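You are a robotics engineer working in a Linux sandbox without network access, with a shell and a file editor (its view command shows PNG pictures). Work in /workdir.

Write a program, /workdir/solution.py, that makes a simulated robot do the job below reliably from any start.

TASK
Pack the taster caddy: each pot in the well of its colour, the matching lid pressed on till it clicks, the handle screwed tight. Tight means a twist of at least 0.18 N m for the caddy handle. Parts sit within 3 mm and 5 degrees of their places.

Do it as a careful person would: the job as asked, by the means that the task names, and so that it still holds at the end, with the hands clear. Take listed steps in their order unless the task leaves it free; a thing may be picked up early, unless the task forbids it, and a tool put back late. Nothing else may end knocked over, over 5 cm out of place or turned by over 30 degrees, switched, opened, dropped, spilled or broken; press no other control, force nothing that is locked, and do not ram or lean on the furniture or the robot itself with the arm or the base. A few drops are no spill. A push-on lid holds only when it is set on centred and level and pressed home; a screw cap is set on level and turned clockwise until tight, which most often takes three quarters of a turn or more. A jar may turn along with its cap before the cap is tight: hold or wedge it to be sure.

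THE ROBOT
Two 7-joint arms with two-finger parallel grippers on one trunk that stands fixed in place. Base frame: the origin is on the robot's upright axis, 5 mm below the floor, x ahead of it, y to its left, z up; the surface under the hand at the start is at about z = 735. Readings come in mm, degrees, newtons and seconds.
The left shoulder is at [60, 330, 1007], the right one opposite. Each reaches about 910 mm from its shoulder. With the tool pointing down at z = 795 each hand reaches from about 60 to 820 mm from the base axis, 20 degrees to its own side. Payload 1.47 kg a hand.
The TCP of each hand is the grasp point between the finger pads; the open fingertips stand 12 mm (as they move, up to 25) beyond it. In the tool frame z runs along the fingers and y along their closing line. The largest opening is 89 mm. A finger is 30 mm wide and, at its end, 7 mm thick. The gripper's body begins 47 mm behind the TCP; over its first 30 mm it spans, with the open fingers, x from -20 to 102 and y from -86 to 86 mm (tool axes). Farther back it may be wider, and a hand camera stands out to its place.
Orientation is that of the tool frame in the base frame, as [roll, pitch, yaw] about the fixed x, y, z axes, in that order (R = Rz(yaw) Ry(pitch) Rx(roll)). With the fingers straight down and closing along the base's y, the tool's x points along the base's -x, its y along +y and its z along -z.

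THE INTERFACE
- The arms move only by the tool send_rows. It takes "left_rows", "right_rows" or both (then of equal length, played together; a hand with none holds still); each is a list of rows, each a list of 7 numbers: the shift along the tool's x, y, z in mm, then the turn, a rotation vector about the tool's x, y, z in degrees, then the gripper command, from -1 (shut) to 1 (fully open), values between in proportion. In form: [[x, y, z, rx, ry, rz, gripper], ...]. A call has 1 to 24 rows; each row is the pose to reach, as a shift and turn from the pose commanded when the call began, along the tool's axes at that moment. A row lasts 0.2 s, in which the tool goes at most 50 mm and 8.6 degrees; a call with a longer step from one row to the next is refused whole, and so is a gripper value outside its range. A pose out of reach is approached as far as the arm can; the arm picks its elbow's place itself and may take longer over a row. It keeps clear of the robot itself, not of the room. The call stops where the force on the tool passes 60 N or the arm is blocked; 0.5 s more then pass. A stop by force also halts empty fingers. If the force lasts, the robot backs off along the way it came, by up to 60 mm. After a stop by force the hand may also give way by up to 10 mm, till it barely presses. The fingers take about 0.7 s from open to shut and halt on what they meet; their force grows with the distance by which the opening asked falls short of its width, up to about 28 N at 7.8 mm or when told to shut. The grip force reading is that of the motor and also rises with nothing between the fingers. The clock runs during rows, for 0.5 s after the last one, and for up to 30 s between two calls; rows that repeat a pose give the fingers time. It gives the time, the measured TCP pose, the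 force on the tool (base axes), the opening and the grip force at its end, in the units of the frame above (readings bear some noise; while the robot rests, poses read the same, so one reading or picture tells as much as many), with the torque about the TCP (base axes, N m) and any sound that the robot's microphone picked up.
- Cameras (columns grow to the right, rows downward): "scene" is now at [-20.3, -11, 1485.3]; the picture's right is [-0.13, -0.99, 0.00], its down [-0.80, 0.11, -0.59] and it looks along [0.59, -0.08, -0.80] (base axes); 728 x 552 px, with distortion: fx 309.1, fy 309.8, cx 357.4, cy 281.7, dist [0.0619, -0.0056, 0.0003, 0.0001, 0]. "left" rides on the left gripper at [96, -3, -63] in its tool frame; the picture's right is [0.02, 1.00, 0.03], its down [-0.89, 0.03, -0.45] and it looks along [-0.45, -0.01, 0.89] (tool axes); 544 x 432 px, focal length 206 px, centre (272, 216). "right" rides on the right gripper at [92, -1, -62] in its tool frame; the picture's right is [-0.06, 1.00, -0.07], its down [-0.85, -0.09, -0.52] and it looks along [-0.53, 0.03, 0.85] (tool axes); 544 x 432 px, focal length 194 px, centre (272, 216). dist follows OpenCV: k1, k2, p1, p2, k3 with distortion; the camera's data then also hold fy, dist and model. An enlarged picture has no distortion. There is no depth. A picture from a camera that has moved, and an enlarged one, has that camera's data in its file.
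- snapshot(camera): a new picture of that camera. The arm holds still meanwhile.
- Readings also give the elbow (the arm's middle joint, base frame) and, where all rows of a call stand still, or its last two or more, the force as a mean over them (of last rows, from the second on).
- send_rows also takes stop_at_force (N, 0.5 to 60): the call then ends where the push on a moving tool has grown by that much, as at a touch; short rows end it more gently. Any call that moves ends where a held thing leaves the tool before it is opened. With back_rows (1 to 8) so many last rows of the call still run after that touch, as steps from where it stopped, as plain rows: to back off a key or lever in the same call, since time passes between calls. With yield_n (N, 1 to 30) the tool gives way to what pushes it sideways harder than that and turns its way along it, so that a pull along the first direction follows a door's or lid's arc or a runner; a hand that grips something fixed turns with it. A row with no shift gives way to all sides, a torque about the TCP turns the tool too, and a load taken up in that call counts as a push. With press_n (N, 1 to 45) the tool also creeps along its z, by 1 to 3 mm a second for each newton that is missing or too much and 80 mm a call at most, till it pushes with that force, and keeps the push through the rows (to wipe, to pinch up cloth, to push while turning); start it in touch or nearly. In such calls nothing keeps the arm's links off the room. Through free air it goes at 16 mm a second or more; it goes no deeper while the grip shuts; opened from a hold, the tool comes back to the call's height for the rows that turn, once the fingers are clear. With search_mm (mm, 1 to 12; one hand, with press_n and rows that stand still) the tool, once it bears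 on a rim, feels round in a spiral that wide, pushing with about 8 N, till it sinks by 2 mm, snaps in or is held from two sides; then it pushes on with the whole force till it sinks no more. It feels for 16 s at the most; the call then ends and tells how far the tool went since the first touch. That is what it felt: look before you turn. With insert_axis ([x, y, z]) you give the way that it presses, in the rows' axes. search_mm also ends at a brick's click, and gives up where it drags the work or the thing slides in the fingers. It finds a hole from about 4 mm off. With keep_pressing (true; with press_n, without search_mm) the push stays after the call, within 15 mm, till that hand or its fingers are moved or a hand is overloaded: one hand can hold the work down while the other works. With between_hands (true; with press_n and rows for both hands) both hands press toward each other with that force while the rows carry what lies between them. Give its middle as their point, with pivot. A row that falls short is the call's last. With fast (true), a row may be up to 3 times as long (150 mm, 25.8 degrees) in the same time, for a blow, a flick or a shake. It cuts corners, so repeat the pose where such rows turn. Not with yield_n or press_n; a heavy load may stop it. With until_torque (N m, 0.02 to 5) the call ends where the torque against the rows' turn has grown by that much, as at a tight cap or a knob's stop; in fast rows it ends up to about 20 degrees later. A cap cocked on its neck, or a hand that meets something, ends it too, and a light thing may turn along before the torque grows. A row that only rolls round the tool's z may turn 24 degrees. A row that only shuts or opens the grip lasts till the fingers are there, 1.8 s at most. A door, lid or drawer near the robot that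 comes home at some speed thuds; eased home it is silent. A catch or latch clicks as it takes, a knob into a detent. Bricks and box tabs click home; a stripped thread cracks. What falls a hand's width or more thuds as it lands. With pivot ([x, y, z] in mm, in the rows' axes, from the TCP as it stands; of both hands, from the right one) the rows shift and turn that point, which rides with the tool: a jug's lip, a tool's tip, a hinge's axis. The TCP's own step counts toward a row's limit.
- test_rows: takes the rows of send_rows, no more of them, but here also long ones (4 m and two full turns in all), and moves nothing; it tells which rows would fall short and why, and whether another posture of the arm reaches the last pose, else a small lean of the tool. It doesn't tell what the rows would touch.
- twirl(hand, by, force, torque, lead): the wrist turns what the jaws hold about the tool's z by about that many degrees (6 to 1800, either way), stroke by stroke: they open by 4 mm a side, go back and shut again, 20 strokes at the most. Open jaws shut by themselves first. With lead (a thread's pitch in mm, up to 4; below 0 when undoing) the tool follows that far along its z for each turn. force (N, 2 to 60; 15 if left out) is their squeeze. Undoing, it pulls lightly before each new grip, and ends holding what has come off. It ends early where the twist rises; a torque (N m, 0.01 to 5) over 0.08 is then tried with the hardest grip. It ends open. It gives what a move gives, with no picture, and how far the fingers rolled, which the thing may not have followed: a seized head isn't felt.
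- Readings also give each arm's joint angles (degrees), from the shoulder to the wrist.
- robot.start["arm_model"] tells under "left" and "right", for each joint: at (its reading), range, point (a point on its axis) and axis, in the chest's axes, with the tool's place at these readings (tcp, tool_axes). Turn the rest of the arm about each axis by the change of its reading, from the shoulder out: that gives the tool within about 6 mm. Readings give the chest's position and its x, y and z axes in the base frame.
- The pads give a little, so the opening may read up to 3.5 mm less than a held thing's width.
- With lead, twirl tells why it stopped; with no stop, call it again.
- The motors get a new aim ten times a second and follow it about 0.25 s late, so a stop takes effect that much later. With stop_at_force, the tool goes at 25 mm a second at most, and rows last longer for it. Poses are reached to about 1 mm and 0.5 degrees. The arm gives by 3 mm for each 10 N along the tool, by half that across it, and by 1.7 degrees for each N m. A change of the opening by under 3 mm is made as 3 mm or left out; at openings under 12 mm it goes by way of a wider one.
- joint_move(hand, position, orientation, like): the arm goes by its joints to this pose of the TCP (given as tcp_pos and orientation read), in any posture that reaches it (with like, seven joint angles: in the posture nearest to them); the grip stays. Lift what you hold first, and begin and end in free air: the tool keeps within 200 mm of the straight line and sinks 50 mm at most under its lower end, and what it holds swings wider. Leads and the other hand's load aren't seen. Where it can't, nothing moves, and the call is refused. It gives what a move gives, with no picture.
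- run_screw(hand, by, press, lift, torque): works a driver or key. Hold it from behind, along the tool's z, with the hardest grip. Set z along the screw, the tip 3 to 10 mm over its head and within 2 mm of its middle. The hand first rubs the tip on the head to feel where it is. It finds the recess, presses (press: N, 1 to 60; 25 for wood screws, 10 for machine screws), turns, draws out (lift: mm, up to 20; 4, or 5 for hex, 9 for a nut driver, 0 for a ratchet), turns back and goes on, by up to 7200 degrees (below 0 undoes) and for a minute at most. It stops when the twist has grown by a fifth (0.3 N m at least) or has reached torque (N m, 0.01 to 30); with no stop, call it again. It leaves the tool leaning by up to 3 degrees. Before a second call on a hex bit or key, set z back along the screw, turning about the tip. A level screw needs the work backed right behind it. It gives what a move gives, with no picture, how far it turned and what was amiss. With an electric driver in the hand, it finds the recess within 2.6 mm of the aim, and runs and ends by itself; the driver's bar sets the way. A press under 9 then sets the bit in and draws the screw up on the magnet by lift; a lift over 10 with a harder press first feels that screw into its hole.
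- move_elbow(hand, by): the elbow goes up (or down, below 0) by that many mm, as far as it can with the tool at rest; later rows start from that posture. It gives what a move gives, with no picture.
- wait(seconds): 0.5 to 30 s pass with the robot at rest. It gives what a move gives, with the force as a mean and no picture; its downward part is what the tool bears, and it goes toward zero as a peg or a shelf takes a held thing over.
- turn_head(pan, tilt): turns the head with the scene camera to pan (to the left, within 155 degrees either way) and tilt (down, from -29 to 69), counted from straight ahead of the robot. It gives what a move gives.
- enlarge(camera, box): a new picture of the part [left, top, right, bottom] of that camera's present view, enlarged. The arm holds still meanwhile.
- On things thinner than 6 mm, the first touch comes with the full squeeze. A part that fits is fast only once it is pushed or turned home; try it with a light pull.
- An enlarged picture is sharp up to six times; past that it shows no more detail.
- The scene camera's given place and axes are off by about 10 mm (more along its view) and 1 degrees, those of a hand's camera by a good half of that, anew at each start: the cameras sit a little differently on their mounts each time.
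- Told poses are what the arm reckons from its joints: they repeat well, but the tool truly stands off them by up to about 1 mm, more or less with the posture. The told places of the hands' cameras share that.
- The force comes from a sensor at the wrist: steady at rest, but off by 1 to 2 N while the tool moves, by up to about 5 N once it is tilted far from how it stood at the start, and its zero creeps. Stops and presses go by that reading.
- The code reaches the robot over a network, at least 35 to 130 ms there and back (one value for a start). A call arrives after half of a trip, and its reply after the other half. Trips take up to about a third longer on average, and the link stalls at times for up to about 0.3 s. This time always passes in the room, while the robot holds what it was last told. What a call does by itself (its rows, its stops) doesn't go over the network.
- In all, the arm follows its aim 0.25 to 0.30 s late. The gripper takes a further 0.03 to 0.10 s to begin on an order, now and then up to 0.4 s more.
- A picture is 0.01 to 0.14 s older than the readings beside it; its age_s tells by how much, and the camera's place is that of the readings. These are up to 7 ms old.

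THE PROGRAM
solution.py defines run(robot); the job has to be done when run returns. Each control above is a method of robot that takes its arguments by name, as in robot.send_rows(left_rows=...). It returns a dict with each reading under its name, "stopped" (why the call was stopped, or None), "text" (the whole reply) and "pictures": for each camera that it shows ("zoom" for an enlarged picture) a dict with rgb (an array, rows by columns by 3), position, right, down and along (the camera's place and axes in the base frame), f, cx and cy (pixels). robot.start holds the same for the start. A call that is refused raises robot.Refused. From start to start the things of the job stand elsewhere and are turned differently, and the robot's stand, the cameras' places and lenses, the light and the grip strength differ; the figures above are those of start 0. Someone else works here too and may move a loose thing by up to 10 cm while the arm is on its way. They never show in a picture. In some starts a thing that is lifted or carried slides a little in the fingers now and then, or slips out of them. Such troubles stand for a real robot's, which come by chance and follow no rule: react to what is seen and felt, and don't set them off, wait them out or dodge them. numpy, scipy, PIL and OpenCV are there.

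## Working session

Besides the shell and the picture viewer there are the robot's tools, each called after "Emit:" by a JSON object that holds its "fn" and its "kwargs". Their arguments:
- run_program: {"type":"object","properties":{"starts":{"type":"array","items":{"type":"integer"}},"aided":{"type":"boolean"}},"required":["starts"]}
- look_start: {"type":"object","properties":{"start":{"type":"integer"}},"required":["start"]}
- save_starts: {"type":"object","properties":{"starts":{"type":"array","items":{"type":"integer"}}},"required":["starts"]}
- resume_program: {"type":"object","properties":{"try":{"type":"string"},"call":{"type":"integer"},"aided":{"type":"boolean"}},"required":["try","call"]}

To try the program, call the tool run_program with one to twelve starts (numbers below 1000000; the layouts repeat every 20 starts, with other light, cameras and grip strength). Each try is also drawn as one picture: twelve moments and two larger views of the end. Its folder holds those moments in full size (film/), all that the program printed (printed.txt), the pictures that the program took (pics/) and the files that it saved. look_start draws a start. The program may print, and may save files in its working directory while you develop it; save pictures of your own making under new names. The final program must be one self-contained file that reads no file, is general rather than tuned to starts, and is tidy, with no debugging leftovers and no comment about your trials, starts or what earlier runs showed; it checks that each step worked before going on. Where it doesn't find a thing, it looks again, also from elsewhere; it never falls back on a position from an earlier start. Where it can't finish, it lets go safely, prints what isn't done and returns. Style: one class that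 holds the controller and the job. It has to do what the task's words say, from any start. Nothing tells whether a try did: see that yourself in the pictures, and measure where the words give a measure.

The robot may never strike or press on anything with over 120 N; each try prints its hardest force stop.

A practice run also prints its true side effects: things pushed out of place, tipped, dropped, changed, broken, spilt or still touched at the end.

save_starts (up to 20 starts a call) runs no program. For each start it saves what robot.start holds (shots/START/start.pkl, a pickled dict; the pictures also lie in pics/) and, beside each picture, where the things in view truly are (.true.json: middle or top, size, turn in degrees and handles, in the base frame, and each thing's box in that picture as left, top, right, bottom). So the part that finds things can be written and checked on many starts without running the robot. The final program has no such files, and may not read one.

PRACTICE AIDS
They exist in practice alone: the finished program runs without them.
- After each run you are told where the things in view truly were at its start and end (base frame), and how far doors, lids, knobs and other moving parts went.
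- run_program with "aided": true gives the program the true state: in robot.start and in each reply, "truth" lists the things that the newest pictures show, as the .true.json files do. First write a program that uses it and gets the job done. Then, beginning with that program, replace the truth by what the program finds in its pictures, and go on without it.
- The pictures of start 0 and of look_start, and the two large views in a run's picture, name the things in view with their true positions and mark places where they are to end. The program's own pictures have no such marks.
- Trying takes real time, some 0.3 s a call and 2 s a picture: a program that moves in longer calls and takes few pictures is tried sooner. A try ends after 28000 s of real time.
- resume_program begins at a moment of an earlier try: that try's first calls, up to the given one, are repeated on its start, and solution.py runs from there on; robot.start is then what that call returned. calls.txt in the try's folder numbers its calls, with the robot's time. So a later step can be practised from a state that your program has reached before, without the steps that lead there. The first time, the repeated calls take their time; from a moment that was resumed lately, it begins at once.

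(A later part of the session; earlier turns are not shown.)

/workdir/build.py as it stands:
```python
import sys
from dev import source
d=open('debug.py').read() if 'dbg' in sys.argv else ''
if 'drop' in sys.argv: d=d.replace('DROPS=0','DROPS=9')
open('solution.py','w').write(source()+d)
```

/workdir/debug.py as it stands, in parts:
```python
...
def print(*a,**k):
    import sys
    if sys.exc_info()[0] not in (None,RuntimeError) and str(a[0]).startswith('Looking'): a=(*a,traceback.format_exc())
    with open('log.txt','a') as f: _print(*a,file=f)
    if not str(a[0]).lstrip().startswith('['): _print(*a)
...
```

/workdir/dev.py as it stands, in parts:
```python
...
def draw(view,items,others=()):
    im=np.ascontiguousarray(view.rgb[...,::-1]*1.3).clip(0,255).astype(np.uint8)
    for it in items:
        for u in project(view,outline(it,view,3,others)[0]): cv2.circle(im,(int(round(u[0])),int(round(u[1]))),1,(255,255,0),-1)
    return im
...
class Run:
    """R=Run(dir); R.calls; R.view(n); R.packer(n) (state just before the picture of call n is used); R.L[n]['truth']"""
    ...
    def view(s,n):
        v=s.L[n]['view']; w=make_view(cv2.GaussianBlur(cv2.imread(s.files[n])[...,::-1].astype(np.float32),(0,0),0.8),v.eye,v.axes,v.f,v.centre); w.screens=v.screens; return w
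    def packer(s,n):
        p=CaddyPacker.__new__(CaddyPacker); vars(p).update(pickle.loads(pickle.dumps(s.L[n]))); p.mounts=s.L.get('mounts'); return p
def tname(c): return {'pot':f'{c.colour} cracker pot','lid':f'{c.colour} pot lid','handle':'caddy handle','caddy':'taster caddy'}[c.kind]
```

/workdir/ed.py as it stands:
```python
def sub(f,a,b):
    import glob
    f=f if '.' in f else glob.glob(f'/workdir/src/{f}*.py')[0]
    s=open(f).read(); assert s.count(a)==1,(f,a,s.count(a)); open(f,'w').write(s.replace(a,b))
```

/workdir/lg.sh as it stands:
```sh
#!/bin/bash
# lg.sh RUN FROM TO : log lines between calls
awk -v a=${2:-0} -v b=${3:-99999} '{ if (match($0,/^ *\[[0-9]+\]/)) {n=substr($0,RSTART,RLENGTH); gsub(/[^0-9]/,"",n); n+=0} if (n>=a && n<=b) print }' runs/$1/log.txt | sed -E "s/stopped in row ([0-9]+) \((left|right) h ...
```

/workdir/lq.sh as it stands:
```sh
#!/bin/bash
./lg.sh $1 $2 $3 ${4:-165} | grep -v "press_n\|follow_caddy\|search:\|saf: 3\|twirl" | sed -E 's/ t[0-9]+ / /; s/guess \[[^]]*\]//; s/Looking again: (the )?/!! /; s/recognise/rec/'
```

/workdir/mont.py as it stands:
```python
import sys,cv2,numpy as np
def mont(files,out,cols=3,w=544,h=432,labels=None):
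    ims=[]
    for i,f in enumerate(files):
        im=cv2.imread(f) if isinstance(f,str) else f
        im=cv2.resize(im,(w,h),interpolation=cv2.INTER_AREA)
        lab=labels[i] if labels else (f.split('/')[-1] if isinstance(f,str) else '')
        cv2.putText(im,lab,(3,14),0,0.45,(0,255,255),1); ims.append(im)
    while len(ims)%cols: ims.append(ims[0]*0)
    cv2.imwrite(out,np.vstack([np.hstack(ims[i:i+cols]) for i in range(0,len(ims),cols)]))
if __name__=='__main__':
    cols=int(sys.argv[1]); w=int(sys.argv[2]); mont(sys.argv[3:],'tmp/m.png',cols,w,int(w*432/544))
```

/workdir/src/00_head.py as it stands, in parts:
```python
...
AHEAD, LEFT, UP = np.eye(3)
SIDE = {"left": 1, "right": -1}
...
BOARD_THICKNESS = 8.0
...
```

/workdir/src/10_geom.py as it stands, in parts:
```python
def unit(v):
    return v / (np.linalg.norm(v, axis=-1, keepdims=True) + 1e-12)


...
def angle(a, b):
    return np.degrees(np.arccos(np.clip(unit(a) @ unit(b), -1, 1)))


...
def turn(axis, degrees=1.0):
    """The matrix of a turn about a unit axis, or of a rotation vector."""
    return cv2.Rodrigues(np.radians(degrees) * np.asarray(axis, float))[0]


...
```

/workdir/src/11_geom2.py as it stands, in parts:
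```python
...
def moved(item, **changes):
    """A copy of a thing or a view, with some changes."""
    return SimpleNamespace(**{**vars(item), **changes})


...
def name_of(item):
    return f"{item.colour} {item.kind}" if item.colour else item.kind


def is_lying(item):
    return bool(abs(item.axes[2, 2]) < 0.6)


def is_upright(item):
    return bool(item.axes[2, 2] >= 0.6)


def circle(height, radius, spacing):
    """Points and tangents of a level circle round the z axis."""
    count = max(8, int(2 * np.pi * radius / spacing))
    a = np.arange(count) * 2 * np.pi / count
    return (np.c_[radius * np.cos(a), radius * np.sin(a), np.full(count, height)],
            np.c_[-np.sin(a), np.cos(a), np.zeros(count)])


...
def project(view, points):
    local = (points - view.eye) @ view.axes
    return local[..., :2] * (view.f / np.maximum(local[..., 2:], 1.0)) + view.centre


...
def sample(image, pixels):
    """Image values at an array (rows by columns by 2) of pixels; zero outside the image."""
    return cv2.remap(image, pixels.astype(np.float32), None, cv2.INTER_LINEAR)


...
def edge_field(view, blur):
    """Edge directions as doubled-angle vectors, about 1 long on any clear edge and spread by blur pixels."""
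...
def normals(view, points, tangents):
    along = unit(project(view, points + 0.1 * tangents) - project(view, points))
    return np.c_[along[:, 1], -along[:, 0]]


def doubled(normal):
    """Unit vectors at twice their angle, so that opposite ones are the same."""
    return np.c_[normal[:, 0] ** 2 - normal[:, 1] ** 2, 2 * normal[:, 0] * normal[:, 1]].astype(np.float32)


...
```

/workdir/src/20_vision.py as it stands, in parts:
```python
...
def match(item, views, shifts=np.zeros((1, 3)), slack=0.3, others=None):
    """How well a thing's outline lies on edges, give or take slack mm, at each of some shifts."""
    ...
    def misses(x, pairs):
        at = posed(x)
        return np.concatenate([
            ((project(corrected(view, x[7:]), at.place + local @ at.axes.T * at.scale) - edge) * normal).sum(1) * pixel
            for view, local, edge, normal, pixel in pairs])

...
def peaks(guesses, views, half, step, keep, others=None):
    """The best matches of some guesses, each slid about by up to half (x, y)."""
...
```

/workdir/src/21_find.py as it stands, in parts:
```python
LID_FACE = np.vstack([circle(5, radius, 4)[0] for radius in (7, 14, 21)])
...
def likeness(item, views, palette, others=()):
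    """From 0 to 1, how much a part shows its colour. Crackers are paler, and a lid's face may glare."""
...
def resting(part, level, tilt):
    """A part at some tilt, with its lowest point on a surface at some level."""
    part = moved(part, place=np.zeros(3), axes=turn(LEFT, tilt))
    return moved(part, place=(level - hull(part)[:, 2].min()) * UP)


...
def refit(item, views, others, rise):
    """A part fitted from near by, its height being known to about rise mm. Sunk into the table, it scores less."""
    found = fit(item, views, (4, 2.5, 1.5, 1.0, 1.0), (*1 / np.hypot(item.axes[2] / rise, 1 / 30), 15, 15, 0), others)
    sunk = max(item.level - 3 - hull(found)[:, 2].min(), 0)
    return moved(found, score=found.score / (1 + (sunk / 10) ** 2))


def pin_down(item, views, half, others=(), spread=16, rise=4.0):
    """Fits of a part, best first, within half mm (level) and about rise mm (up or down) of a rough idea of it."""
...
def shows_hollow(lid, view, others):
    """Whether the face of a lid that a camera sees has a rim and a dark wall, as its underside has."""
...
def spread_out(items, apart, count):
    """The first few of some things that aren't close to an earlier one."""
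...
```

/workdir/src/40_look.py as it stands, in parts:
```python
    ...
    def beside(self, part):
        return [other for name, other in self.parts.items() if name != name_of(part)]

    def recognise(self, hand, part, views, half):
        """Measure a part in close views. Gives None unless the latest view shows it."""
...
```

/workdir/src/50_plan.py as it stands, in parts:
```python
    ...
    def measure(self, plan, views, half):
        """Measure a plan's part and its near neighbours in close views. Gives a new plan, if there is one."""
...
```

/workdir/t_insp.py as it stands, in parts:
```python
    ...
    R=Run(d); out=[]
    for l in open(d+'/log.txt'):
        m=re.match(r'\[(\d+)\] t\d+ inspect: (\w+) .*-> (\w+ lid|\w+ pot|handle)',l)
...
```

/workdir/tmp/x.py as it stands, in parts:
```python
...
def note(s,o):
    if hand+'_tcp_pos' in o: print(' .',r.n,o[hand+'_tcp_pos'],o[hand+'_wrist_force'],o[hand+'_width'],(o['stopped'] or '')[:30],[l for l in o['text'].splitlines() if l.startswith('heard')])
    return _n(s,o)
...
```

```bash
cd /workdir && ./lq.sh 044_start12241 212 500 | grep -v "inspect: False" | head -60
```

```text
[296] inspect: True  r 0.39 -> cream lid [608. 16.9 795. ] tilt 107.0 sc 0.37 r 0.46 ERR [ 1. -1.1 1. ] T107
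[299] rec: 1 cream lid [609. 17.7 796.4] tilt 106.5 sc 0.52 r 0.54 ERR [ 2. -0.3 2.4] T107
[302] rec: 2 cream lid [608.5 17.6 796. ] tilt 73.3 sc 0.46 r 0.53 ERR [ 1.5 -0.4 2. ] T107
[306] pick_up: cream lid left tilt 90 h 0.0 open 74 merit 21.5 margin 4.3 ease 45,30 w 56.4/57.5
[311] check_hold: cream lid [ 591. -196.9 797.1] tilt 65.8 sc 0.57 r 0.53 ERR [ 2. -0.9 2.1] T115 d [ 0. -0.1 0.9] [ 0. 0. -0.]
[321] rec: 1 green lid [685.8 430.7 752.8] tilt 11.0 sc 0.68 r 0.85 ERR [ 0.8 -0.3 0.8] T13
[324] rec: 2 green lid [686.2 430.7 753.3] tilt 10.9 sc 0.64 r 0.76 ERR [ 1.2 -0.3 1.3] T13
[329] pick_up: green lid left tilt 10 h -3.4 open 74 merit 15.2 margin 2.2 ease 32,36 w 57.3/57.5
[334] check_hold: green lid [686.9 4.6 835.9] tilt 3.9 sc 0.55 r 0.76 ERR [ 0.9 -0.4 0.9] T4 d [ 0.3 -0.4 0.7] [ 0.6 -3.6 0.1]
[346] touch_top: green lid 2.2
[359] rec: 1 cream lid [ 576.8 -190.1 750. ] tilt 5.1 sc 0.59 r 0.68 ERR [10.8 -4.1 -4. ] T180
[363] rec: 2 cream lid [ 576.9 -191. 747.6] tilt 176.7 sc 0.56 r 0.67 ERR [10.9 -5. -6.4] T180
!! fingers cant get at the cream lid.
[370] rec: 1 orange lid [523.2 171.7 751.9] tilt 0.0 sc 0.87 r 1.09 ERR [-0.8 -0.3 -2.1] T0
[373] rec: 2 orange lid [523.8 171.8 753.1] tilt 0.0 sc 0.88 r 1.12 ERR [-0.2 -0.2 -0.9] T0
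[377] pick_up: orange lid right tilt 0 h -4.8 open 74 merit 20.3 margin 1.5 ease 30,46 w 57.5/57.5
[382] check_hold: orange lid [572.7 80.6 842.9] tilt 0.4 sc 0.67 r 1.12 ERR [-0.3 -0.4 -0.1] T0 d [-0.6 -0.4 -0. ] [ 0. -0. -0.]
[387] check_hold: orange lid [571.7 82.6 819.4] tilt 0.1 sc 0.70 r 1.12 ERR [-0.3 -0.4 -0.6] T0 d [0.2 0.3 0. ] [-0. -0. -0.]
[405] touch_top: orange lid 0.7
 [413] {} p[569.1, 81.1, 857.0] F[0.3, 0.2, -0.2] T[-0.04, 0.04, 0.02] w14.0 q7 -20.9 stopped in row 2 (right hand): the held thing left the tool; 
[416] rec: 1 red lid [ 745.3 -222.6 752.6] tilt 0.0 sc 0.86 r 1.07 ERR [ 0.3 0.4 -1.4] T0
[416] rec: 1 handle [ 768.8 -115.8 761.6] tilt 84.2 sc 0.46 r 0.79 ERR [0.8 0.2 0.6] T83
[420] rec: 2 red lid [ 745.4 -222.6 752.9] tilt 0.0 sc 0.88 r 1.12 ERR [ 0.4 0.4 -1.1] T0
[424] pick_up: red lid right tilt 20 h -2.0 open 74 merit 13.2 margin 2.2 ease 27,31 w 57.5/57.5
[429] check_hold: red lid [666.9 102.2 837.2] tilt 0.1 sc 0.69 r 1.12 ERR [-0.1 -0.8 -0.8] T0 d [-0.3 -0.2 -0.2] [-0. -0. -0.]
[443] touch_top: red lid 0.7
 [451] {} p[666.5, 105.8, 857.0] F[0.8, 0.2, -0.7] T[0.0, 0.1, 0.05] w14.4 q7 -51.0 stopped in row 2 (right hand): the held thing left the tool; 
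[455] rec: 1 cream lid [ 575.9 -192.5 743.8] tilt 169.9 sc 0.54 r 0.71 ERR [ 9.9 -6.5 -10.2] T180
[458] rec: 2 cream lid [ 576.8 -193.4 747.2] tilt 170.0 sc 0.54 r 0.58 ERR [10.8 -7.4 -6.8] T180
!! fingers cant get at the cream lid.
[465] rec: 1 cream lid [ 578.6 -191.9 748.6] tilt 174.3 sc 0.55 r 0.64 ERR [12.6 -5.9 -5.4] T180
[468] rec: 2 cream lid [ 576.4 -192.6 746.5] tilt 174.4 sc 0.51 r 0.65 ERR [10.4 -6.6 -7.5] T180
!! fingers cant get at the cream lid.
[475] rec: 1 cream lid [ 575.5 -195.3 747.7] tilt 176.0 sc 0.51 r 0.62 ERR [ 9.5 -9.3 -6.3] T180
[478] rec: 2 cream lid [ 575.8 -194.2 745.9] tilt 174.6 sc 0.47 r 0.56 ERR [ 9.8 -8.2 -8.1] T180
!! fingers cant get at the cream lid.
[485] rec: 1 cream lid [ 578. -193. 747.] tilt 173.2 sc 0.57 r 0.58 ERR [12. -7. -7.] T180
[488] rec: 2 cream lid [ 576.7 -193.3 745.1] tilt 175.6 sc 0.52 r 0.63 ERR [10.7 -7.3 -8.9] T180
!! fingers cant get at the cream lid.
Not done: cream lid, handle.
```

```bash
cd /workdir && python3 - <<'E'
from dev import *
R=Run('044_start12241')
ims=[]
for ns in ((359,363),(455,458)):
    p=R.packer(ns[-1]); views=[R.view(n) for n in ns]
    g=p.parts['cream lid']; others=p.beside(g); hand='right'
    print('prior',R.packer(ns[0]).parts['cream lid'].place,g.place,g.measured)
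    f=pin_down(g,views,9,others)[0]
    t=R.L[ns[-1]]['truth']['cream pot lid']; print(t)
    h=refit(moved(g,place=np.array(t['centre']),axes=turn(LEFT,180)),views,others,4)
    for x in(f,h): print(x.place,angle(x.axes[:,2],UP),x.score,[match(x,[v],others=others)[0] for v in views])
    ims+=[cv2.resize(draw(v,[x],others),(400,340)) for x in(f,h) for v in views]
cv2.imwrite('tmp/m.png',np.vstack([np.hstack(ims[:4]),np.hstack(ims[4:])]))
E
```

```text
prior [ 564.15 -196.69  753.8 ] [ 576.76 -190.12  749.98] False
{'name': 'cream pot lid', 'centre': [566.0, -186.0, 754.0], 'size': [58.0, 58.0, 12.0], 'yaw': 23.0, 'tilt': 180, 'foot_top_z': [748.0, 760.0]}
[ 576.96 -190.89  748.38] 3.6120501678279693 0.55688230633299 [np.float64(0.5822211495281135), np.float64(0.5313571481143727)]
[ 565.49 -185.03  754.71] 179.57562293097268 0.6293459114553304 [np.float64(0.6470361215096933), np.float64(0.6117857764748966)]
prior [ 576.94 -190.95  747.61] [ 575.92 -192.48  743.85] True
{'name': 'cream pot lid', 'centre': [566.0, -186.0, 754.0], 'size': [58.0, 58.0, 12.0], 'yaw': 23.0, 'tilt': 180, 'foot_top_z': [748.0, 760.0]}
[ 576.83 -193.42  747.16] 170.01853686575956 0.5371237632648398 [np.float64(0.6156645110159209), np.float64(0.4644707942354506)]
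[ 565.56 -185.53  753.32] 177.0084762056926 0.5645072849984405 [np.float64(0.6055535086750115), np.float64(0.5198776608421689)]
```

View /workdir/tmp/m.png

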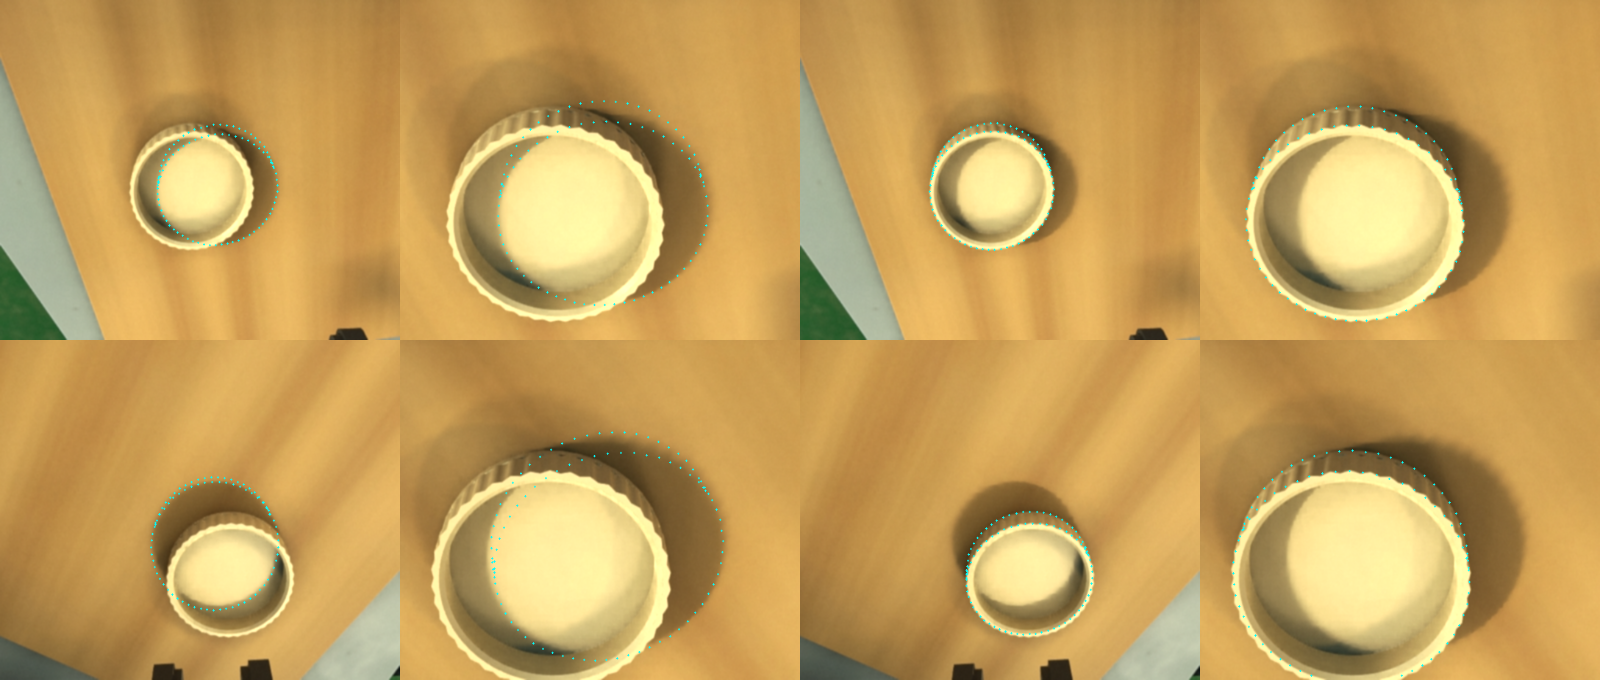

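```bash
cd /workdir && python3 - <<'E'
from ed import sub
sub('21','''    guesses = peaks(guesses, views, (half, half), *((3.0, 6) if spread < 30 else (4.0, 16)), others)
    return sorted([refit(guess, views, others, rise) for guess in [item] + guesses],
''','''    step, count = (3.0, 6) if spread < 30 else (4.0, 16)
    tops = peaks(guesses, views, (half, half), step, 200, others)
    return sorted([refit(guess, views, others, rise) for guess in [item] + tops[:count] + spread_out(tops, 8, 3)[1:]],
''')
sub('50','''        plan = self.measure(plan, views, 9)
''','''        plan = self.measure(plan, views, 15)
''')
sub('40','''        before, self.inspected = self.parts, []
''','''        before, self.inspected = self.parts, []
        self.fallen.update({name: part.place for name, part in before.items() if self.misses[name] > 1})
''')
E
cat > t_rec.py <<'E'
"""re-run all two-view recognitions of the given runs offline"""
from dev import *
errs=[]
for d in sorted(sum((glob.glob('runs/'+a) for a in sys.argv[1:]),[])):
    R=Run(d); out=[]
    for l in open(d+'/log.txt'):
        m=re.match(r'\[(\d+)\] t\d+ recognise: 2 (?:NONE )?(\w+ lid|\w+ pot|handle)',l)
        if not m: continue
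        n,name=int(m.group(1)),m.group(2); n0=R.calls[R.calls.index(n)-1]
        p=R.packer(n0); views=[R.view(n0),R.view(n)]
        if name not in p.parts: continue
        hand=min(SIDE,key=lambda h:np.linalg.norm(p.state[h+'_tcp_pos']-views[0].eye))
        t0=time.time()
        a=p.recognise(hand,p.parts[name],views[:1],30); f=a and p.recognise(hand,a,views,15)
        t,t1=(R.L[k]['truth'][tname(p.parts[name])] for k in(n,n0))
        mv=np.linalg.norm(np.subtract(t['centre'],t1['centre']))
        if not f: out.append((n,name,'NONE',bool(a),'moved',round(mv),'off',round(np.linalg.norm(p.parts[name].place-t['centre']))));continue
        e=np.linalg.norm(f.place-t['centre']); errs.append(e)
        if e>2.5 or abs(angle(f.axes[:,2],UP)-t['tilt'])>5: out.append((n,name,round(e,1),round(angle(f.axes[:,2],UP)),t['tilt'],'moved',round(mv)))
    print(d,[tuple(float(x) if isinstance(x,np.floating) else x for x in o) for o in out],flush=True)
print(len(errs),np.percentile(errs,[50,90,99]))
E
(timeout 560 python3 t_rec.py 044_start12241 '037_*' > tmp/i1.txt 2>&1 & timeout 560 python3 t_rec.py '035_*' '031_*' > tmp/i2.txt 2>&1; wait); cat tmp/i1.txt tmp/i2.txt
```

```text
runs/037_start12241 [(810, 'red lid', 161.8, 179, 0, 'moved', 0)]
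runs/037_start13268 []
runs/037_start14292 []
runs/037_start15315 [(57, 'cream pot', 'NONE', True, 'moved', 67, 'off', 66)]
runs/037_start16338 [(55, 'red pot', 'NONE', True, 'moved', 60, 'off', 59), (617, 'orange lid', 'NONE', True, 'moved', 0, 'off', 24), (661, 'orange lid', 'NONE', True, 'moved', 0, 'off', 24), (704, 'orange lid', 'NONE', True, 'moved', 0, 'off', 24), (748, 'orange lid', 'NONE', True, 'moved', 0, 'off', 24)]
runs/037_start17347 [(523, 'red lid', 'NONE', True, 'moved', 0, 'off', 31), (568, 'red lid', 'NONE', True, 'moved', 0, 'off', 35), (613, 'red lid', 'NONE', True, 'moved', 0, 'off', 30), (658, 'red lid', 'NONE', True, 'moved', 0, 'off', 29), (703, 'red lid', 'NONE', True, 'moved', 0, 'off', 34)]
runs/044_start12241 [(302, 'cream lid', 2.5, 73, 107, 'moved', 0), (363, 'cream lid', 13.5, 176, 180, 'moved', 0), (458, 'cream lid', 14.8, 170, 180, 'moved', 0), (468, 'cream lid', 14.4, 174, 180, 'moved', 0), (478, 'cream lid', 14.1, 167, 180, 'moved', 0), (488, 'cream lid', 15.7, 176, 180, 'moved', 0)]
114 [ 0.87  1.66 15.62]
runs/031_start141 [(142, 'red pot', 'NONE', True, 'moved', 59, 'off', 59)]
runs/031_start142 [(424, 'cream lid', 'NONE', True, 'moved', 0, 'off', 34)]
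runs/031_start143 []
runs/031_start145 []
runs/031_start153 []
runs/031_start159 []
runs/035_start10217 []
runs/035_start11239 []
runs/035_start2041 []
runs/035_start3062 []
runs/035_start4083 []
runs/035_start5105 []
runs/035_start6129 []
runs/035_start7153 [(135, 'red pot', 'NONE', True, 'moved', 98, 'off', 98)]
runs/035_start8174 [(97, 'red pot', 'NONE', True, 'moved', 30, 'off', 30)]
runs/035_start9196 []
239 [0.85 1.39 1.93]
```

```bash
cd /workdir; python3 - <<'E'
from dev import *
R=Run('044_start12241')
for ns in ((359,363),(455,458)):
    p=R.packer(ns[0]); views=[R.view(n) for n in ns]
    g=p.parts['cream lid']; others=p.beside(g); hand='right'
    t=np.array(R.L[ns[-1]]['truth']['cream pot lid']['centre'])
    for vs,half in((views[:1],30),(views,15)):
        F=pin_down(g,vs,half,others); print(len(vs),half)
        for x in F:
            pts=x.place+x.scale*LID_FACE@x.axes.T
            st=np.concatenate([np.linalg.norm(sample(edge_field(v,0),project(v,pts)[None])[0],axis=1) for v in vs])
            print('  ',x.place-t,round(angle(x.axes[:,2],UP)),round(x.score,3),round(likeness(x,vs,p.palette[hand],others),2),round((st<.4).mean(),2),round(match(x,vs,slack=1.0,others=others)[0],2))
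        g=F[0]
E
sed -n '/^def edge_field/,/^def posture/p' src/11_geom2.py
```

```text
1 30
   [10.76 -4.12 -4.02] 5 0.594 1.0 0.73 0.81
   [10.76 -4.12 -4.02] 5 0.594 1.0 0.73 0.81
   [-0.51  1.3  -0.79] 13 0.566 1.0 0.78 0.79
   [-0.87  1.06 -0.82] 12 0.556 1.0 0.6 0.85
   [-0.4  -0.32 -4.36] 8 0.537 1.0 0.6 0.85
   [-0.32  0.41 -2.03] 10 0.496 1.0 0.59 0.83
   [ 0.31 -0.35 -1.99] 9 0.477 1.0 0.67 0.76
   [-0.55 -6.79  2.54] 3 0.254 1.0 0.73 0.47
   [-21.34 -43.37  -0.31] 13 0.076 0.81 1.0 0.11
2 15
   [10.73 -5.21 -5.95] 5 0.566 1.0 0.85 0.77
   [10.89 -4.75 -5.17] 4 0.561 1.0 0.82 0.78
   [10.96 -4.89 -5.62] 4 0.557 1.0 0.82 0.78
   [-0.8   0.98 -0.46] 11 0.5 1.0 0.75 0.85
   [-0.7  -0.49 -4.6 ] 9 0.494 1.0 0.71 0.84
   [-0.6   1.1  -0.19] 11 0.489 1.0 0.72 0.83
   [ 0.45  0.7  -5.42] 16 0.459 1.0 0.82 0.83
   [-0.77  0.88 -5.08] 16 0.447 1.0 0.78 0.84
   [-1.27 -0.21 -7.9 ] 15 0.407 1.0 0.79 0.8
1 30
   [  9.92  -6.48 -10.15] 170 0.543 0.93 0.78 0.85
   [-1.42  1.77 -5.2 ] 176 0.574 1.0 0.78 0.85
   [-1.37  1.72 -5.07] 176 0.573 1.0 0.78 0.85
   [ 9.37 -6.07 -8.42] 161 0.51 1.0 0.79 0.92
   [-1.06  1.78 -5.3 ] 165 0.531 1.0 0.71 0.85
   [-1.23  2.05 -5.73] 164 0.514 1.0 0.7 0.85
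   [ -3.67   3.28 -11.29] 164 0.321 1.0 0.7 0.84
   [ -3.95   3.77 -10.71] 163 0.307 1.0 0.81 0.81
   [ 42.26 -32.47  -6.9 ] 164 0.025 0.0 0.92 0.03
2 15
   [10.83 -7.42 -6.84] 170 0.537 1.0 0.85 0.82
   [  9.76  -7.38 -10.35] 172 0.476 1.0 0.88 0.8
   [-1.29 -0.12 -6.08] 169 0.459 1.0 0.79 0.84
   [-1.12 -0.33 -4.18] 172 0.437 1.0 0.81 0.84
   [-1.71 -0.32 -5.43] 176 0.437 1.0 0.83 0.81
   [-2.12 -0.06 -7.87] 168 0.411 1.0 0.77 0.84
   [-1.22  1.62 -4.53] 163 0.4 1.0 0.87 0.83
   [-2.12 -0.05 -8.4 ] 165 0.379 1.0 0.86 0.83
   [ -3.75  -1.06 -10.78] 165 0.312 1.0 0.87 0.8
def edge_field(view, blur):
    """Edge directions as doubled-angle vectors, about 1 long on any clear edge and spread by blur pixels."""
    blur = round(2 * blur) / 2
    if 0 not in view.fields:
        gx, gy = (cv2.Sobel(view.tone, cv2.CV_32F, *order, scale=0.125) for order in ((1, 0), (0, 1)))
        xx, yy, xy = (gx * gx).sum(2), (gy * gy).sum(2), (gx * gy).sum(2)
        floor = 4 * np.median((xx + yy)[view.rgb.any(2)]) + 2e-5
        view.fields[0] = np.dstack([xx - yy, 2 * xy]) / (cv2.dilate(xx + yy, np.ones((3, 3))) + floor)[..., None]
    if blur not in view.fields:
        view.fields[blur] = cv2.GaussianBlur(view.fields[0], (0, 0), blur) * np.float32(np.hypot(1, blur / 1.3))
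    return view.fields[blur]


def normals(view, points, tangents):
    along = unit(project(view, points + 0.1 * tangents) - project(view, points))
    return np.c_[along[:, 1], -along[:, 0]]


def doubled(normal):
    """Unit vectors at twice their angle, so that opposite ones are the same."""
    return np.c_[normal[:, 0] ** 2 - normal[:, 1] ** 2, 2 * normal[:, 0] * normal[:, 1]].astype(np.float32)


def nearest_edges(view, points, tangents, span):
    """For each outline point the likeliest edge within span pixels: its pixel, normal and weight."""
    pixels, normal = project(view, points), normals(view, points, tangents)
    steps = np.arange(-span - 1, span + 1.1, 0.5)
    line = pixels[:, None] + normal[:, None] * steps[:, None]
    beside = normal[:, None, ::-1] * [1, -1]
    profile = sum(sample(view.tone, line + k * beside) for k in (-1.5, 0, 1.5)) / 3
    slope = np.linalg.norm(profile[:, 2:] - profile[:, :-2], axis=2)
    clear = (sample(edge_field(view, 0), line[:, 2:-2]) * doubled(normal)[:, None]).sum(2).clip(0)
    left, top, right = slope[:, :-2], slope[:, 1:-1], slope[:, 2:]
    merit = clear * top ** 0.3 * (top >= left) * (top >= right) * np.exp(-(steps[2:-2] / span) ** 2)
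    pick = np.arange(len(points)), merit.argmax(1)
    bulge = np.minimum(left[pick] - 2 * top[pick] + right[pick], -1e-9)
    offset = steps[2:-2][pick[1]] + 0.5 * np.clip(0.5 * (left[pick] - right[pick]) / bulge, -1, 1)
    weight = clear[pick] * (merit[pick] > 0) * (clear[pick] > 0.2) * framed(view, pixels, span + 3)
    return pixels + normal * offset[:, None], normal, weight
```

```bash
cd /workdir && cat > tmp/ups.py <<'E'
from dev import *
cases=[]
for run,ns,name in (('044_start12241',(359,363),'cream lid'),('044_start12241',(455,458),'cream lid'),('037_start16338',(633,636),'orange lid'),('037_start17347',(539,542),'red lid'),('031_start142',(358,361),'cream lid'),('037_start17347',(260,263),'green lid')):
    R=Run(run); n=min(R.calls,key=lambda k:abs(k-ns[1])); ns=R.calls[R.calls.index(n)-1],n
    p=R.packer(ns[0]); views=[R.view(n) for n in ns]; g=p.parts[name]
    t=R.L[n]['truth'][tname(g)]
    cases.append((p,views,g,t))
E
python3 - <<'E'
exec(open('tmp/ups.py').read())
for p,views,g,t in cases:
    h=refit(moved(g,place=np.array(t['centre']),axes=turn(LEFT,180)),views,(),4)
    print(name_of(g),t['tilt'],h.place-t['centre'],round(h.score,2),round(angle(h.axes[:,2],UP),1))
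    for H in(-6.5,-6,-5.4):
        row=[]
        for r in np.arange(24,26.6,.3):
            sc=[]
            for view in views:
                pts,tg=(v@h.axes.T for v in circle(H,r,2)); pts=h.place+h.scale*pts
                sc+=list((sample(edge_field(view,1),project(view,pts)[None])[0]*doubled(normals(view,pts,tg))).sum(1))
            row.append(np.mean(sc))
        print('  ',H,np.array(row))
E
```

```text
cream lid 180 [-0.51  0.97  0.71] 0.63 179.6
   -6.5 [0.38 0.34 0.3  0.27 0.29 0.39 0.49 0.49 0.41]
   -6 [0.4  0.4  0.36 0.31 0.29 0.33 0.46 0.54 0.48]
   -5.4 [0.31 0.41 0.46 0.44 0.38 0.36 0.37 0.42 0.51]
cream lid 180 [-0.44  0.47 -0.68] 0.56 177.0
   -6.5 [0.29 0.35 0.38 0.4  0.39 0.32 0.29 0.33 0.44]
   -6 [0.25 0.28 0.34 0.4  0.45 0.43 0.37 0.36 0.38]
   -5.4 [0.23 0.24 0.28 0.36 0.46 0.5  0.49 0.41 0.34]
orange lid 180 [-0.    0.23  0.43] 0.75 179.6
   -6.5 [0.25 0.26 0.26 0.29 0.36 0.42 0.47 0.49 0.5 ]
   -6 [0.28 0.3  0.29 0.3  0.33 0.37 0.44 0.5  0.54]
   -5.4 [0.28 0.34 0.39 0.39 0.38 0.38 0.39 0.43 0.49]
red lid 180 [-0.55  0.66  0.46] 0.68 179.7
   -6.5 [0.21 0.22 0.23 0.25 0.29 0.34 0.4  0.45 0.48]
   -6 [0.2  0.22 0.25 0.28 0.3  0.31 0.34 0.4  0.48]
   -5.4 [0.2  0.22 0.27 0.35 0.38 0.33 0.27 0.29 0.42]
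cream lid 180 [-0.3  -1.07  0.17] 0.55 179.2
   -6.5 [0.37 0.36 0.29 0.32 0.35 0.24 0.21 0.29 0.39]
   -6 [0.36 0.39 0.33 0.33 0.39 0.29 0.22 0.27 0.37]
   -5.4 [0.3  0.39 0.36 0.35 0.44 0.38 0.23 0.22 0.33]
green lid 136 [-1.01 -0.97  1.93] 0.35 177.3
   -6.5 [0.14 0.17 0.18 0.19 0.18 0.2  0.22 0.23 0.23]
   -6 [0.14 0.16 0.17 0.19 0.19 0.19 0.2  0.23 0.23]
   -5.4 [0.13 0.15 0.16 0.18 0.19 0.19 0.18 0.21 0.24]
```

```bash
cd /workdir && python3 - <<'E'
from ed import sub
sub('21','''    return sorted([refit(guess, views, others, rise) for guess in [item] + tops[:count] + spread_out(tops, 8, 3)[1:]],
''','''    flat = [settled(top, views[0], up) for top in spread_out(tops, 8, 3) for up in (0, BOARD_THICKNESS)
            if item.kind == "lid" and rise > 1 and not is_lying(top) and top.place[2] < item.level + 24]
    return sorted([refit(guess, views, others, rise) for guess in [item] + tops[:count] + flat],
''')
sub('21','''def attitudes(item, spread):''','''def settled(part, view, up):
    """A part put flat on a surface some way up from the table, where a view shows it in the same place."""
    flat, sight = resting(part, part.level + up, 0 if is_upright(part) else 180), part.place - view.eye
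    return moved(flat, place=view.eye + sight * (flat.place[2] - view.eye[2]) / sight[2])


def attitudes(item, spread):''')
E
(timeout 560 python3 t_rec.py 044_start12241 '037_*' > tmp/i1.txt 2>&1 & timeout 560 python3 t_rec.py '035_*' '031_*' '032_*' > tmp/i2.txt 2>&1; wait); cat tmp/i1.txt tmp/i2.txt | grep -v "\[\]"
```

```text
runs/037_start12241 [(810, 'red lid', 161.8, 180, 0, 'moved', 0)]
runs/037_start15315 [(57, 'cream pot', 'NONE', True, 'moved', 67, 'off', 66)]
runs/037_start16338 [(55, 'red pot', 'NONE', True, 'moved', 60, 'off', 59), (617, 'orange lid', 'NONE', True, 'moved', 0, 'off', 24), (661, 'orange lid', 'NONE', True, 'moved', 0, 'off', 24), (704, 'orange lid', 'NONE', True, 'moved', 0, 'off', 24), (748, 'orange lid', 'NONE', True, 'moved', 0, 'off', 24)]
runs/037_start17347 [(523, 'red lid', 'NONE', True, 'moved', 0, 'off', 31), (568, 'red lid', 'NONE', True, 'moved', 0, 'off', 35), (613, 'red lid', 'NONE', True, 'moved', 0, 'off', 30), (658, 'red lid', 'NONE', True, 'moved', 0, 'off', 29), (703, 'red lid', 'NONE', True, 'moved', 0, 'off', 34)]
runs/044_start12241 [(302, 'cream lid', 2.5, 73, 107, 'moved', 0), (458, 'cream lid', 14.8, 170, 180, 'moved', 0), (488, 'cream lid', 15.7, 176, 180, 'moved', 0)]
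114 [ 0.87  1.44 15.62]
runs/031_start141 [(142, 'red pot', 'NONE', True, 'moved', 59, 'off', 59)]
runs/031_start142 [(424, 'cream lid', 'NONE', True, 'moved', 0, 'off', 34)]
runs/035_start7153 [(135, 'red pot', 'NONE', True, 'moved', 98, 'off', 98)]
runs/035_start8174 [(97, 'red pot', 'NONE', True, 'moved', 30, 'off', 30)]
304 [0.81 1.37 1.97]
```

```bash
cd /workdir && python3 - <<'E'
from dev import *
R=Run('044_start12241')
p=R.packer(302); g=p.parts['cream lid']
for n in (290,293,296,299,302):
    v=R.view(n); print(n,round(unit(v.eye-g.place)@g.axes[:,2],2),shows_hollow(g,v,p.beside(g)))
E
```

```text
290 0.07 False
293 -0.11 True
296 -0.71 True
299 -0.52 False
302 -0.64 False
```

```bash
cd /workdir; python3 res.py runs/037_start12241 212
```

```text
state from call 212
```

Emit:
{"fn": "resume_program", "kwargs": {"try": "037_start12241", "call": 212, "aided": true}}

```text
start 12241: the program ran to its end; ended at 1140 s after 384 calls; force stops 0; side effects: none; picture: runs/045_start12241/film.png
truly, at the start (base frame, mm): taster caddy middle [629.0, 45.0, 760.0], turned -78.0 degrees; red cracker pot middle [541.0, 281.0, 776.0], turned -60.0 degrees; green cracker pot middle [665.0, 253.0, 776.0], turned 13.0 degrees; orange cracker pot middle [618.0, -144.0, 776.0], turned -67.0 degrees; cream cracker pot middle [539.0, -214.0, 776.0], turned -16.0 degrees; red pot lid middle [745.0, -222.0, 754.0], turned 58.0 degrees; green pot lid middle [685.0, 431.0, 752.0], turned 49.0 degrees; orange pot lid middle [524.0, 172.0, 754.0], turned -153.0 degrees; cream pot lid middle [731.0, 274.0, 754.0], turned -79.0 degrees; caddy handle middle [769.0, -117.0, 761.0], turned 45.0 degrees; brown mailer right front ear middle [541.0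, -650.0, 741.0], turned to -0.0 degrees (shut 90.0, open 0.0); brown mailer front wall middle [613.0, -552.0, 741.0], turned to 0.0 degrees (shut 90.0, open 0.0); brown mailer right outer wall middle [609.0, -704.0, 741.0], turned to 0.0 degrees (shut 90.0, open 0.0); caddy parts board middle [574.0, 298.0, 744.0], turned 110.0 degrees; brown mailer right wall top middle [591.0, -728.0, 741.0], turned to 0.0 degrees (shut 90.0, open 0.0); brown mailer right inner wall middle [573.0, -752.0, 741.0], turned to 0.0 degrees (shut 90.0, open 0.0)
truly, at the end (base frame, mm): taster caddy middle [630.0, 44.0, 760.0], turned -79.0 degrees; red cracker pot middle [668.0, 100.0, 778.0], turned -72.0 degrees; green cracker pot middle [686.0, 6.0, 778.0], turned -12.0 degrees; orange cracker pot middle [573.0, 83.0, 778.0], turned -44.0 degrees; cream cracker pot middle [591.0, -12.0, 778.0], turned 42.0 degrees; red pot lid middle [668.0, 100.0, 803.0], turned 69.0 degrees; green pot lid middle [686.0, 6.0, 803.0], turned 1.0 degrees; orange pot lid middle [573.0, 83.0, 803.0], turned -166.0 degrees; cream pot lid middle [591.0, -12.0, 803.0], turned 49.0 degrees; caddy handle middle [630.0, 44.0, 820.0], turned 9.0 degrees; brown mailer right front ear middle [541.0, -650.0, 741.0], turned to -0.0 degrees (shut 90.0, open 0.0); brown mailer right inner wall middle [573.0, -752.0, 741.0], turned to 0.0 degrees (shut 90.0, open 0.0); brown mailer right wall top middle [591.0, -728.0, 741.0], turned to 0.0 degrees (shut 90.0, open 0.0)
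truly, parts that move: brown mailer right front ear turns from 90 (shut) to 0 (open) degrees: -0 at the start, -0 to -0 on the way, -0 at the end; brown mailer front wall turns from 90 (shut) to 0 (open) degrees: 0 at the start, 0 to 0 on the way, 0 at the end; brown mailer right outer wall turns from 90 (shut) to 0 (open) degrees: 0 at the start, 0 to 0 on the way, 0 at the end; brown mailer right wall top turns from 90 (shut) to 0 (open) degrees: 0 at the start, 0 to 0 on the way, 0 at the end; brown mailer right inner wall turns from 90 (shut) to 0 (open) degrees: 0 at the start, 0 to 0 on the way, 0 at the end; brown mailer left front ear turns from 90 (shut) to 0 (open) degrees: -0 at the start, -0 to -0 on the way, -0 at the end; brown mailer left inner wall turns from 90 (shut) to 0 (open) degrees: 0 at the start, 0 to 0 on the way, 0 at the end; brown mailer left wall top turns from 90 (shut) to 0 (open) degrees: 0 at the start, 0 to 0 on the way, 0 at the end
   REFUSED joint_move it found no way there; nothing moved
Looking again: the fingers can't get at the cream lid.
The caddy is packed.
```

```bash
cd /workdir && ./lq.sh 045_start12241 212 700 | grep -v "inspect: False" | grep "cream\|handle\|REF\|tighten\|roll"; python3 res.py runs/037_start17347 527
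```

```text
 REFUSED joint_move it found no way there; nothing moved
[270] inspect: True  r 0.40 -> cream lid [608.1 17. 794.9] tilt 106.9 sc 0.36 r 0.45 ERR [ 1.1 -1. 0.9] T107
[273] rec: 1 cream lid [608.9 17.3 796.4] tilt 106.6 sc 0.52 r 0.54 ERR [ 1.9 -0.7 2.4] T107
[276] rec: 2 cream lid [608.3 17.3 795.6] tilt 73.1 sc 0.46 r 0.54 ERR [ 1.3 -0.7 1.6] T107
[280] pick_up: cream lid left tilt 90 h 0.0 open 74 merit 21.7 margin 4.4 ease 45,30 w 56.4/57.5
[285] check_hold: cream lid [ 590. -196.9 797.4] tilt 65.9 sc 0.58 r 0.54 ERR [ 1. -0.9 1.4] T114 d [ 0. -0.3 0.1] [-0. 0. 0.]
[335] rec: 1 cream lid [ 567.2 -191.8 755.9] tilt 0.0 sc 0.66 r 0.71 ERR [0.2 0.2 1.9] T180
[339] rec: 2 cream lid [ 567.1 -191.7 755.2] tilt 179.4 sc 0.64 r 0.77 ERR [0.1 0.3 1.2] T180
!! fingers cant get at the cream lid.
[392] rec: 1 handle [ 768.7 -115.8 761.7] tilt 84.3 sc 0.47 r 0.80 ERR [0.7 0.2 0.7] T83
[396] rec: 1 handle [ 768.6 -115.8 761.5] tilt 84.2 sc 0.46 r 0.80 ERR [0.6 0.2 0.5] T83
[432] rec: 1 cream lid [ 567.4 -192.4 754.6] tilt 179.7 sc 0.66 r 0.83 ERR [ 0.4 -0.4 0.6] T180
[436] rec: 2 cream lid [ 567.2 -192.3 754.3] tilt 179.7 sc 0.57 r 0.61 ERR [ 0.2 -0.3 0.3] T180
[441] pick_up: cream lid right tilt 142 h 1.1 open 74 merit 26.8 margin 4.9 ease 27,20 w 56.8/57.5
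[446] check_hold: cream lid [ 589.7 -217.5 800.1] tilt 65.2 sc 0.50 r 0.61 ERR [ 0.7 -2.5 3.1] T66 d [ 3. 0.1 -2.9] [-0. 0.6 0. ]
[458] rec: 1 cream lid [ 592.6 -237.7 754.1] tilt 0.0 sc 0.72 r 0.89 ERR [0.6 0.3 0.1] T0
[461] rec: 2 cream lid [ 592.4 -237.7 753.8] tilt 0.0 sc 0.67 r 0.82 ERR [ 0.4 0.3 -0.2] T0
[465] pick_up: cream lid right tilt 0 h -4.8 open 74 merit 19.3 margin 2.2 ease 25,40 w 57.3/57.5
[470] check_hold: cream lid [590.5 -13.4 836.9] tilt 0.1 sc 0.57 r 0.82 ERR [-0.5 0.6 -0.1] T0 d [ 0.1 -0.2 -0. ] [-0. -0. -0.]
[484] touch_top: cream lid 0.6
[492] rec: 1 handle [ 767.3 -115.7 759.5] tilt 83.4 sc 0.58 r 0.99 ERR [-0.7 0.3 -1.5] T83
[496] rec: 2 handle [ 767.6 -116. 760.2] tilt 82.7 sc 0.54 r 0.92 ERR [-0.4 -0. -0.8] T83
[501] pick_up: handle right tilt -72 h 4.1 open 35 merit 22.8 margin 16.9 ease 22,38 w 19.2/19.3
[506] check_hold: handle [ 729.9 -236. 784.3] tilt 89.6 sc 0.62 r 0.92 ERR [-0.1 0. -0.7] T89 d [-0.8 -0.2 -0.2] [-0.2 0.7 0.4]
[516] rec: 1 handle [ 727. -235.2 762.8] tilt 88.7 sc 0.58 r 1.00 ERR [-1. -0.2 -1.2] T89
[520] rec: 2 handle [ 727.2 -235.1 762.8] tilt 88.7 sc 0.55 r 0.91 ERR [-0.8 -0.1 -1.2] T89
[524] pick_up: handle right tilt -40 h -12.2 open 47 merit 27.7 margin 12.4 ease 42,35 w 18.8/19.3
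[529] check_hold: handle [ 728.6 -175.3 822.2] tilt 0.2 sc 0.57 r 0.91 ERR [ 0.6 -0.3 0.2] T0 d [ 0.3 -0.3 -0.1] [ 0. 0. -0.]
[539] rec: 1 handle [ 729. -174.9 801.2] tilt 0.0 sc 0.68 r 1.18 ERR [-0. 0.1 -0.8] T0
[543] rec: 2 handle [ 729.1 -174.9 801.3] tilt 0.0 sc 0.69 r 1.19 ERR [ 0.1 0.1 -0.7] T0
[547] pick_up: handle right tilt 0 h 40.7 open 62 merit 23.9 margin 35.8 ease 10,16 w 33.6/34.2
[552] check_hold: handle [629.1 45.3 882.2] tilt 0.1 sc 0.59 r 1.19 ERR [0.1 0.3 0.2] T0 d [ 0.1 -0. 0. ] [ 0. -0. 0.]
[556] check_hold: handle [629. 44.1 840.5] tilt 0.3 sc 0.62 r 1.19 ERR [-0. 0.1 -0.5] T0 d [-0.2 -0.2 0. ] [ 0. -0. 0.]
[587] tighten: 0.56
[594] touch_top: handle -0.4
state from call 527
```

Emit:
{"fn": "resume_program", "kwargs": {"try": "037_start17347", "call": 527, "aided": true}}

```text
start 17347: the program ran to its end; ended at 1495 s after 246 calls; force stops 0; side effects: none; picture: runs/046_start17347/film.png
truly, at the start (base frame, mm): taster caddy middle [668.0, -205.0, 744.0], turned -19.0 degrees; red cracker pot middle [678.0, -14.0, 760.0], turned 65.0 degrees; green cracker pot middle [644.0, -459.0, 760.0], turned -45.0 degrees; orange cracker pot middle [799.0, 39.0, 760.0], turned 103.0 degrees; cream cracker pot middle [513.0, -526.0, 760.0], turned 100.0 degrees; red pot lid middle [498.0, -416.0, 737.0], turned -154.0 degrees; green pot lid middle [456.0, -287.0, 729.0], turned 43.0 degrees; orange pot lid middle [590.0, 86.0, 737.0], turned -112.0 degrees; cream pot lid middle [426.0, -437.0, 737.0], turned 175.0 degrees; caddy handle middle [551.0, -338.0, 744.0], turned 138.0 degrees; brown mailer left lid wing middle [463.0, -640.0, 724.0], turned to 0.0 degrees (shut 90.0, open 0.0); caddy parts board middle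 [548.0, -445.0, 727.0], turned -91.0 degrees; brown mailer left back ear middle [391.0, -696.0, 724.0], turned to 0.0 degrees (shut 90.0, open 0.0); brown mailer left inner wall middle [287.0, -718.0, 724.0], turned to 0.0 degrees (shut 90.0, open 0.0); brown mailer left wall top middle [309.0, -738.0, 724.0], turned to 0.0 degrees (shut 90.0, open 0.0); brown mailer left outer wall middle [331.0, -758.0, 724.0], turned to 0.0 degrees (shut 90.0, open 0.0)
truly, at the end (base frame, mm): taster caddy middle [668.0, -205.0, 744.0], turned -19.0 degrees; red cracker pot middle [635.0, -141.0, 763.0], turned 55.0 degrees; green cracker pot middle [732.0, -174.0, 763.0], turned -21.0 degrees; orange cracker pot middle [601.0, -237.0, 763.0], turned 82.0 degrees; cream cracker pot middle [698.0, -269.0, 763.0], turned 143.0 degrees; red pot lid middle [635.0, -141.0, 790.0], turned -100.0 degrees; green pot lid middle [732.0, -174.0, 790.0], turned -35.0 degrees; orange pot lid middle [601.0, -237.0, 790.0], turned 157.0 degrees; cream pot lid middle [698.0, -269.0, 790.0], turned -160.0 degrees; caddy handle middle [668.0, -205.0, 807.0], turned -65.0 degrees; brown mailer left inner wall middle [287.0, -718.0, 725.0], turned to -0.0 degrees (shut 90.0, open 0.0); brown mailer left wall top middle [309.0, -738.0, 725.0], turned to -0.0 degrees (shut 90.0, open 0.0); brown mailer left outer wall middle [331.0, -758.0, 725.0], turned to 0.0 degrees (shut 90.0, open 0.0); brown mailer left front ear middle [274.0, -824.0, 725.0], turned to 0.0 degrees (shut 90.0, open 0.0); brown mailer left back ear middle [391.0, -696.0, 725.0], turned to 0.0 degrees (shut 90.0, open 0.0); brown mailer left lid wing middle [463.0, -640.0, 725.0], turned to 0.0 degrees (shut 90.0, open 0.0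)
truly, parts that move: brown mailer left lid wing turns from 90 (shut) to 0 (open) degrees: 0 at the start, 0 to 0 on the way, 0 at the end; brown mailer left back ear turns from 90 (shut) to 0 (open) degrees: 0 at the start, 0 to 0 on the way, 0 at the end; brown mailer left inner wall turns from 90 (shut) to 0 (open) degrees: 0 at the start, 0 to 0 on the way, -0 at the end; brown mailer left wall top turns from 90 (shut) to 0 (open) degrees: 0 at the start, 0 to 0 on the way, -0 at the end; brown mailer left outer wall turns from 90 (shut) to 0 (open) degrees: 0 at the start, 0 to 0 on the way, 0 at the end; brown mailer left front ear turns from 90 (shut) to 0 (open) degrees: -0 at the start, -0 to -0 on the way, 0 at the end; brown mailer tuck flap turns from 90 (shut) to 0 (open) degrees: -0 at the start, -0 to -0 on the way, -0 at the end; brown mailer lid turns from 90 (shut) to 0 (open) degrees: -0 at the start, -0 to -0 on the way, 0 at the end
The caddy is packed.
```

```bash
cd /workdir && python3 - <<'E'
from ed import sub
sub('60','''            raise RuntimeError("the handle didn't come tight")
''','''            raise RuntimeError("the handle didn't come tight")
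        print(f"The handle is tight at {twist:.2f} N m.")
''')
E
mkdir -p old/v047 && cp src/*.py old/v047/; python3 build.py && python3 lint.py; wc -l solution.py; grep -c "truth\|pickle" solution.py
```

```text
unused method __init__
unused fn run
no doc: ['unit', 'bearing', 'angle', 'signed_angle', 'turn_vector', 'turned_over', 'name_of', 'is_lying', 'is_upright', 'project', 'framed', 'normals', 'nearer_hand', 'raised', 'picture_view', 'best_first', 'silhouette', 'surest_first', 'distance_to_leaflet', 'from_frame', 'run', 'posed', 'misses', 'seen', 'share', '__init__', 'pose', 'is_gripping', 'check_fit', 'see_leaflet', 'doubtful', 'beside', 'clicked', 'run', 'merit', 'gap', 'ease', 'merit']
1812 lines
1812 solution.py
1
```

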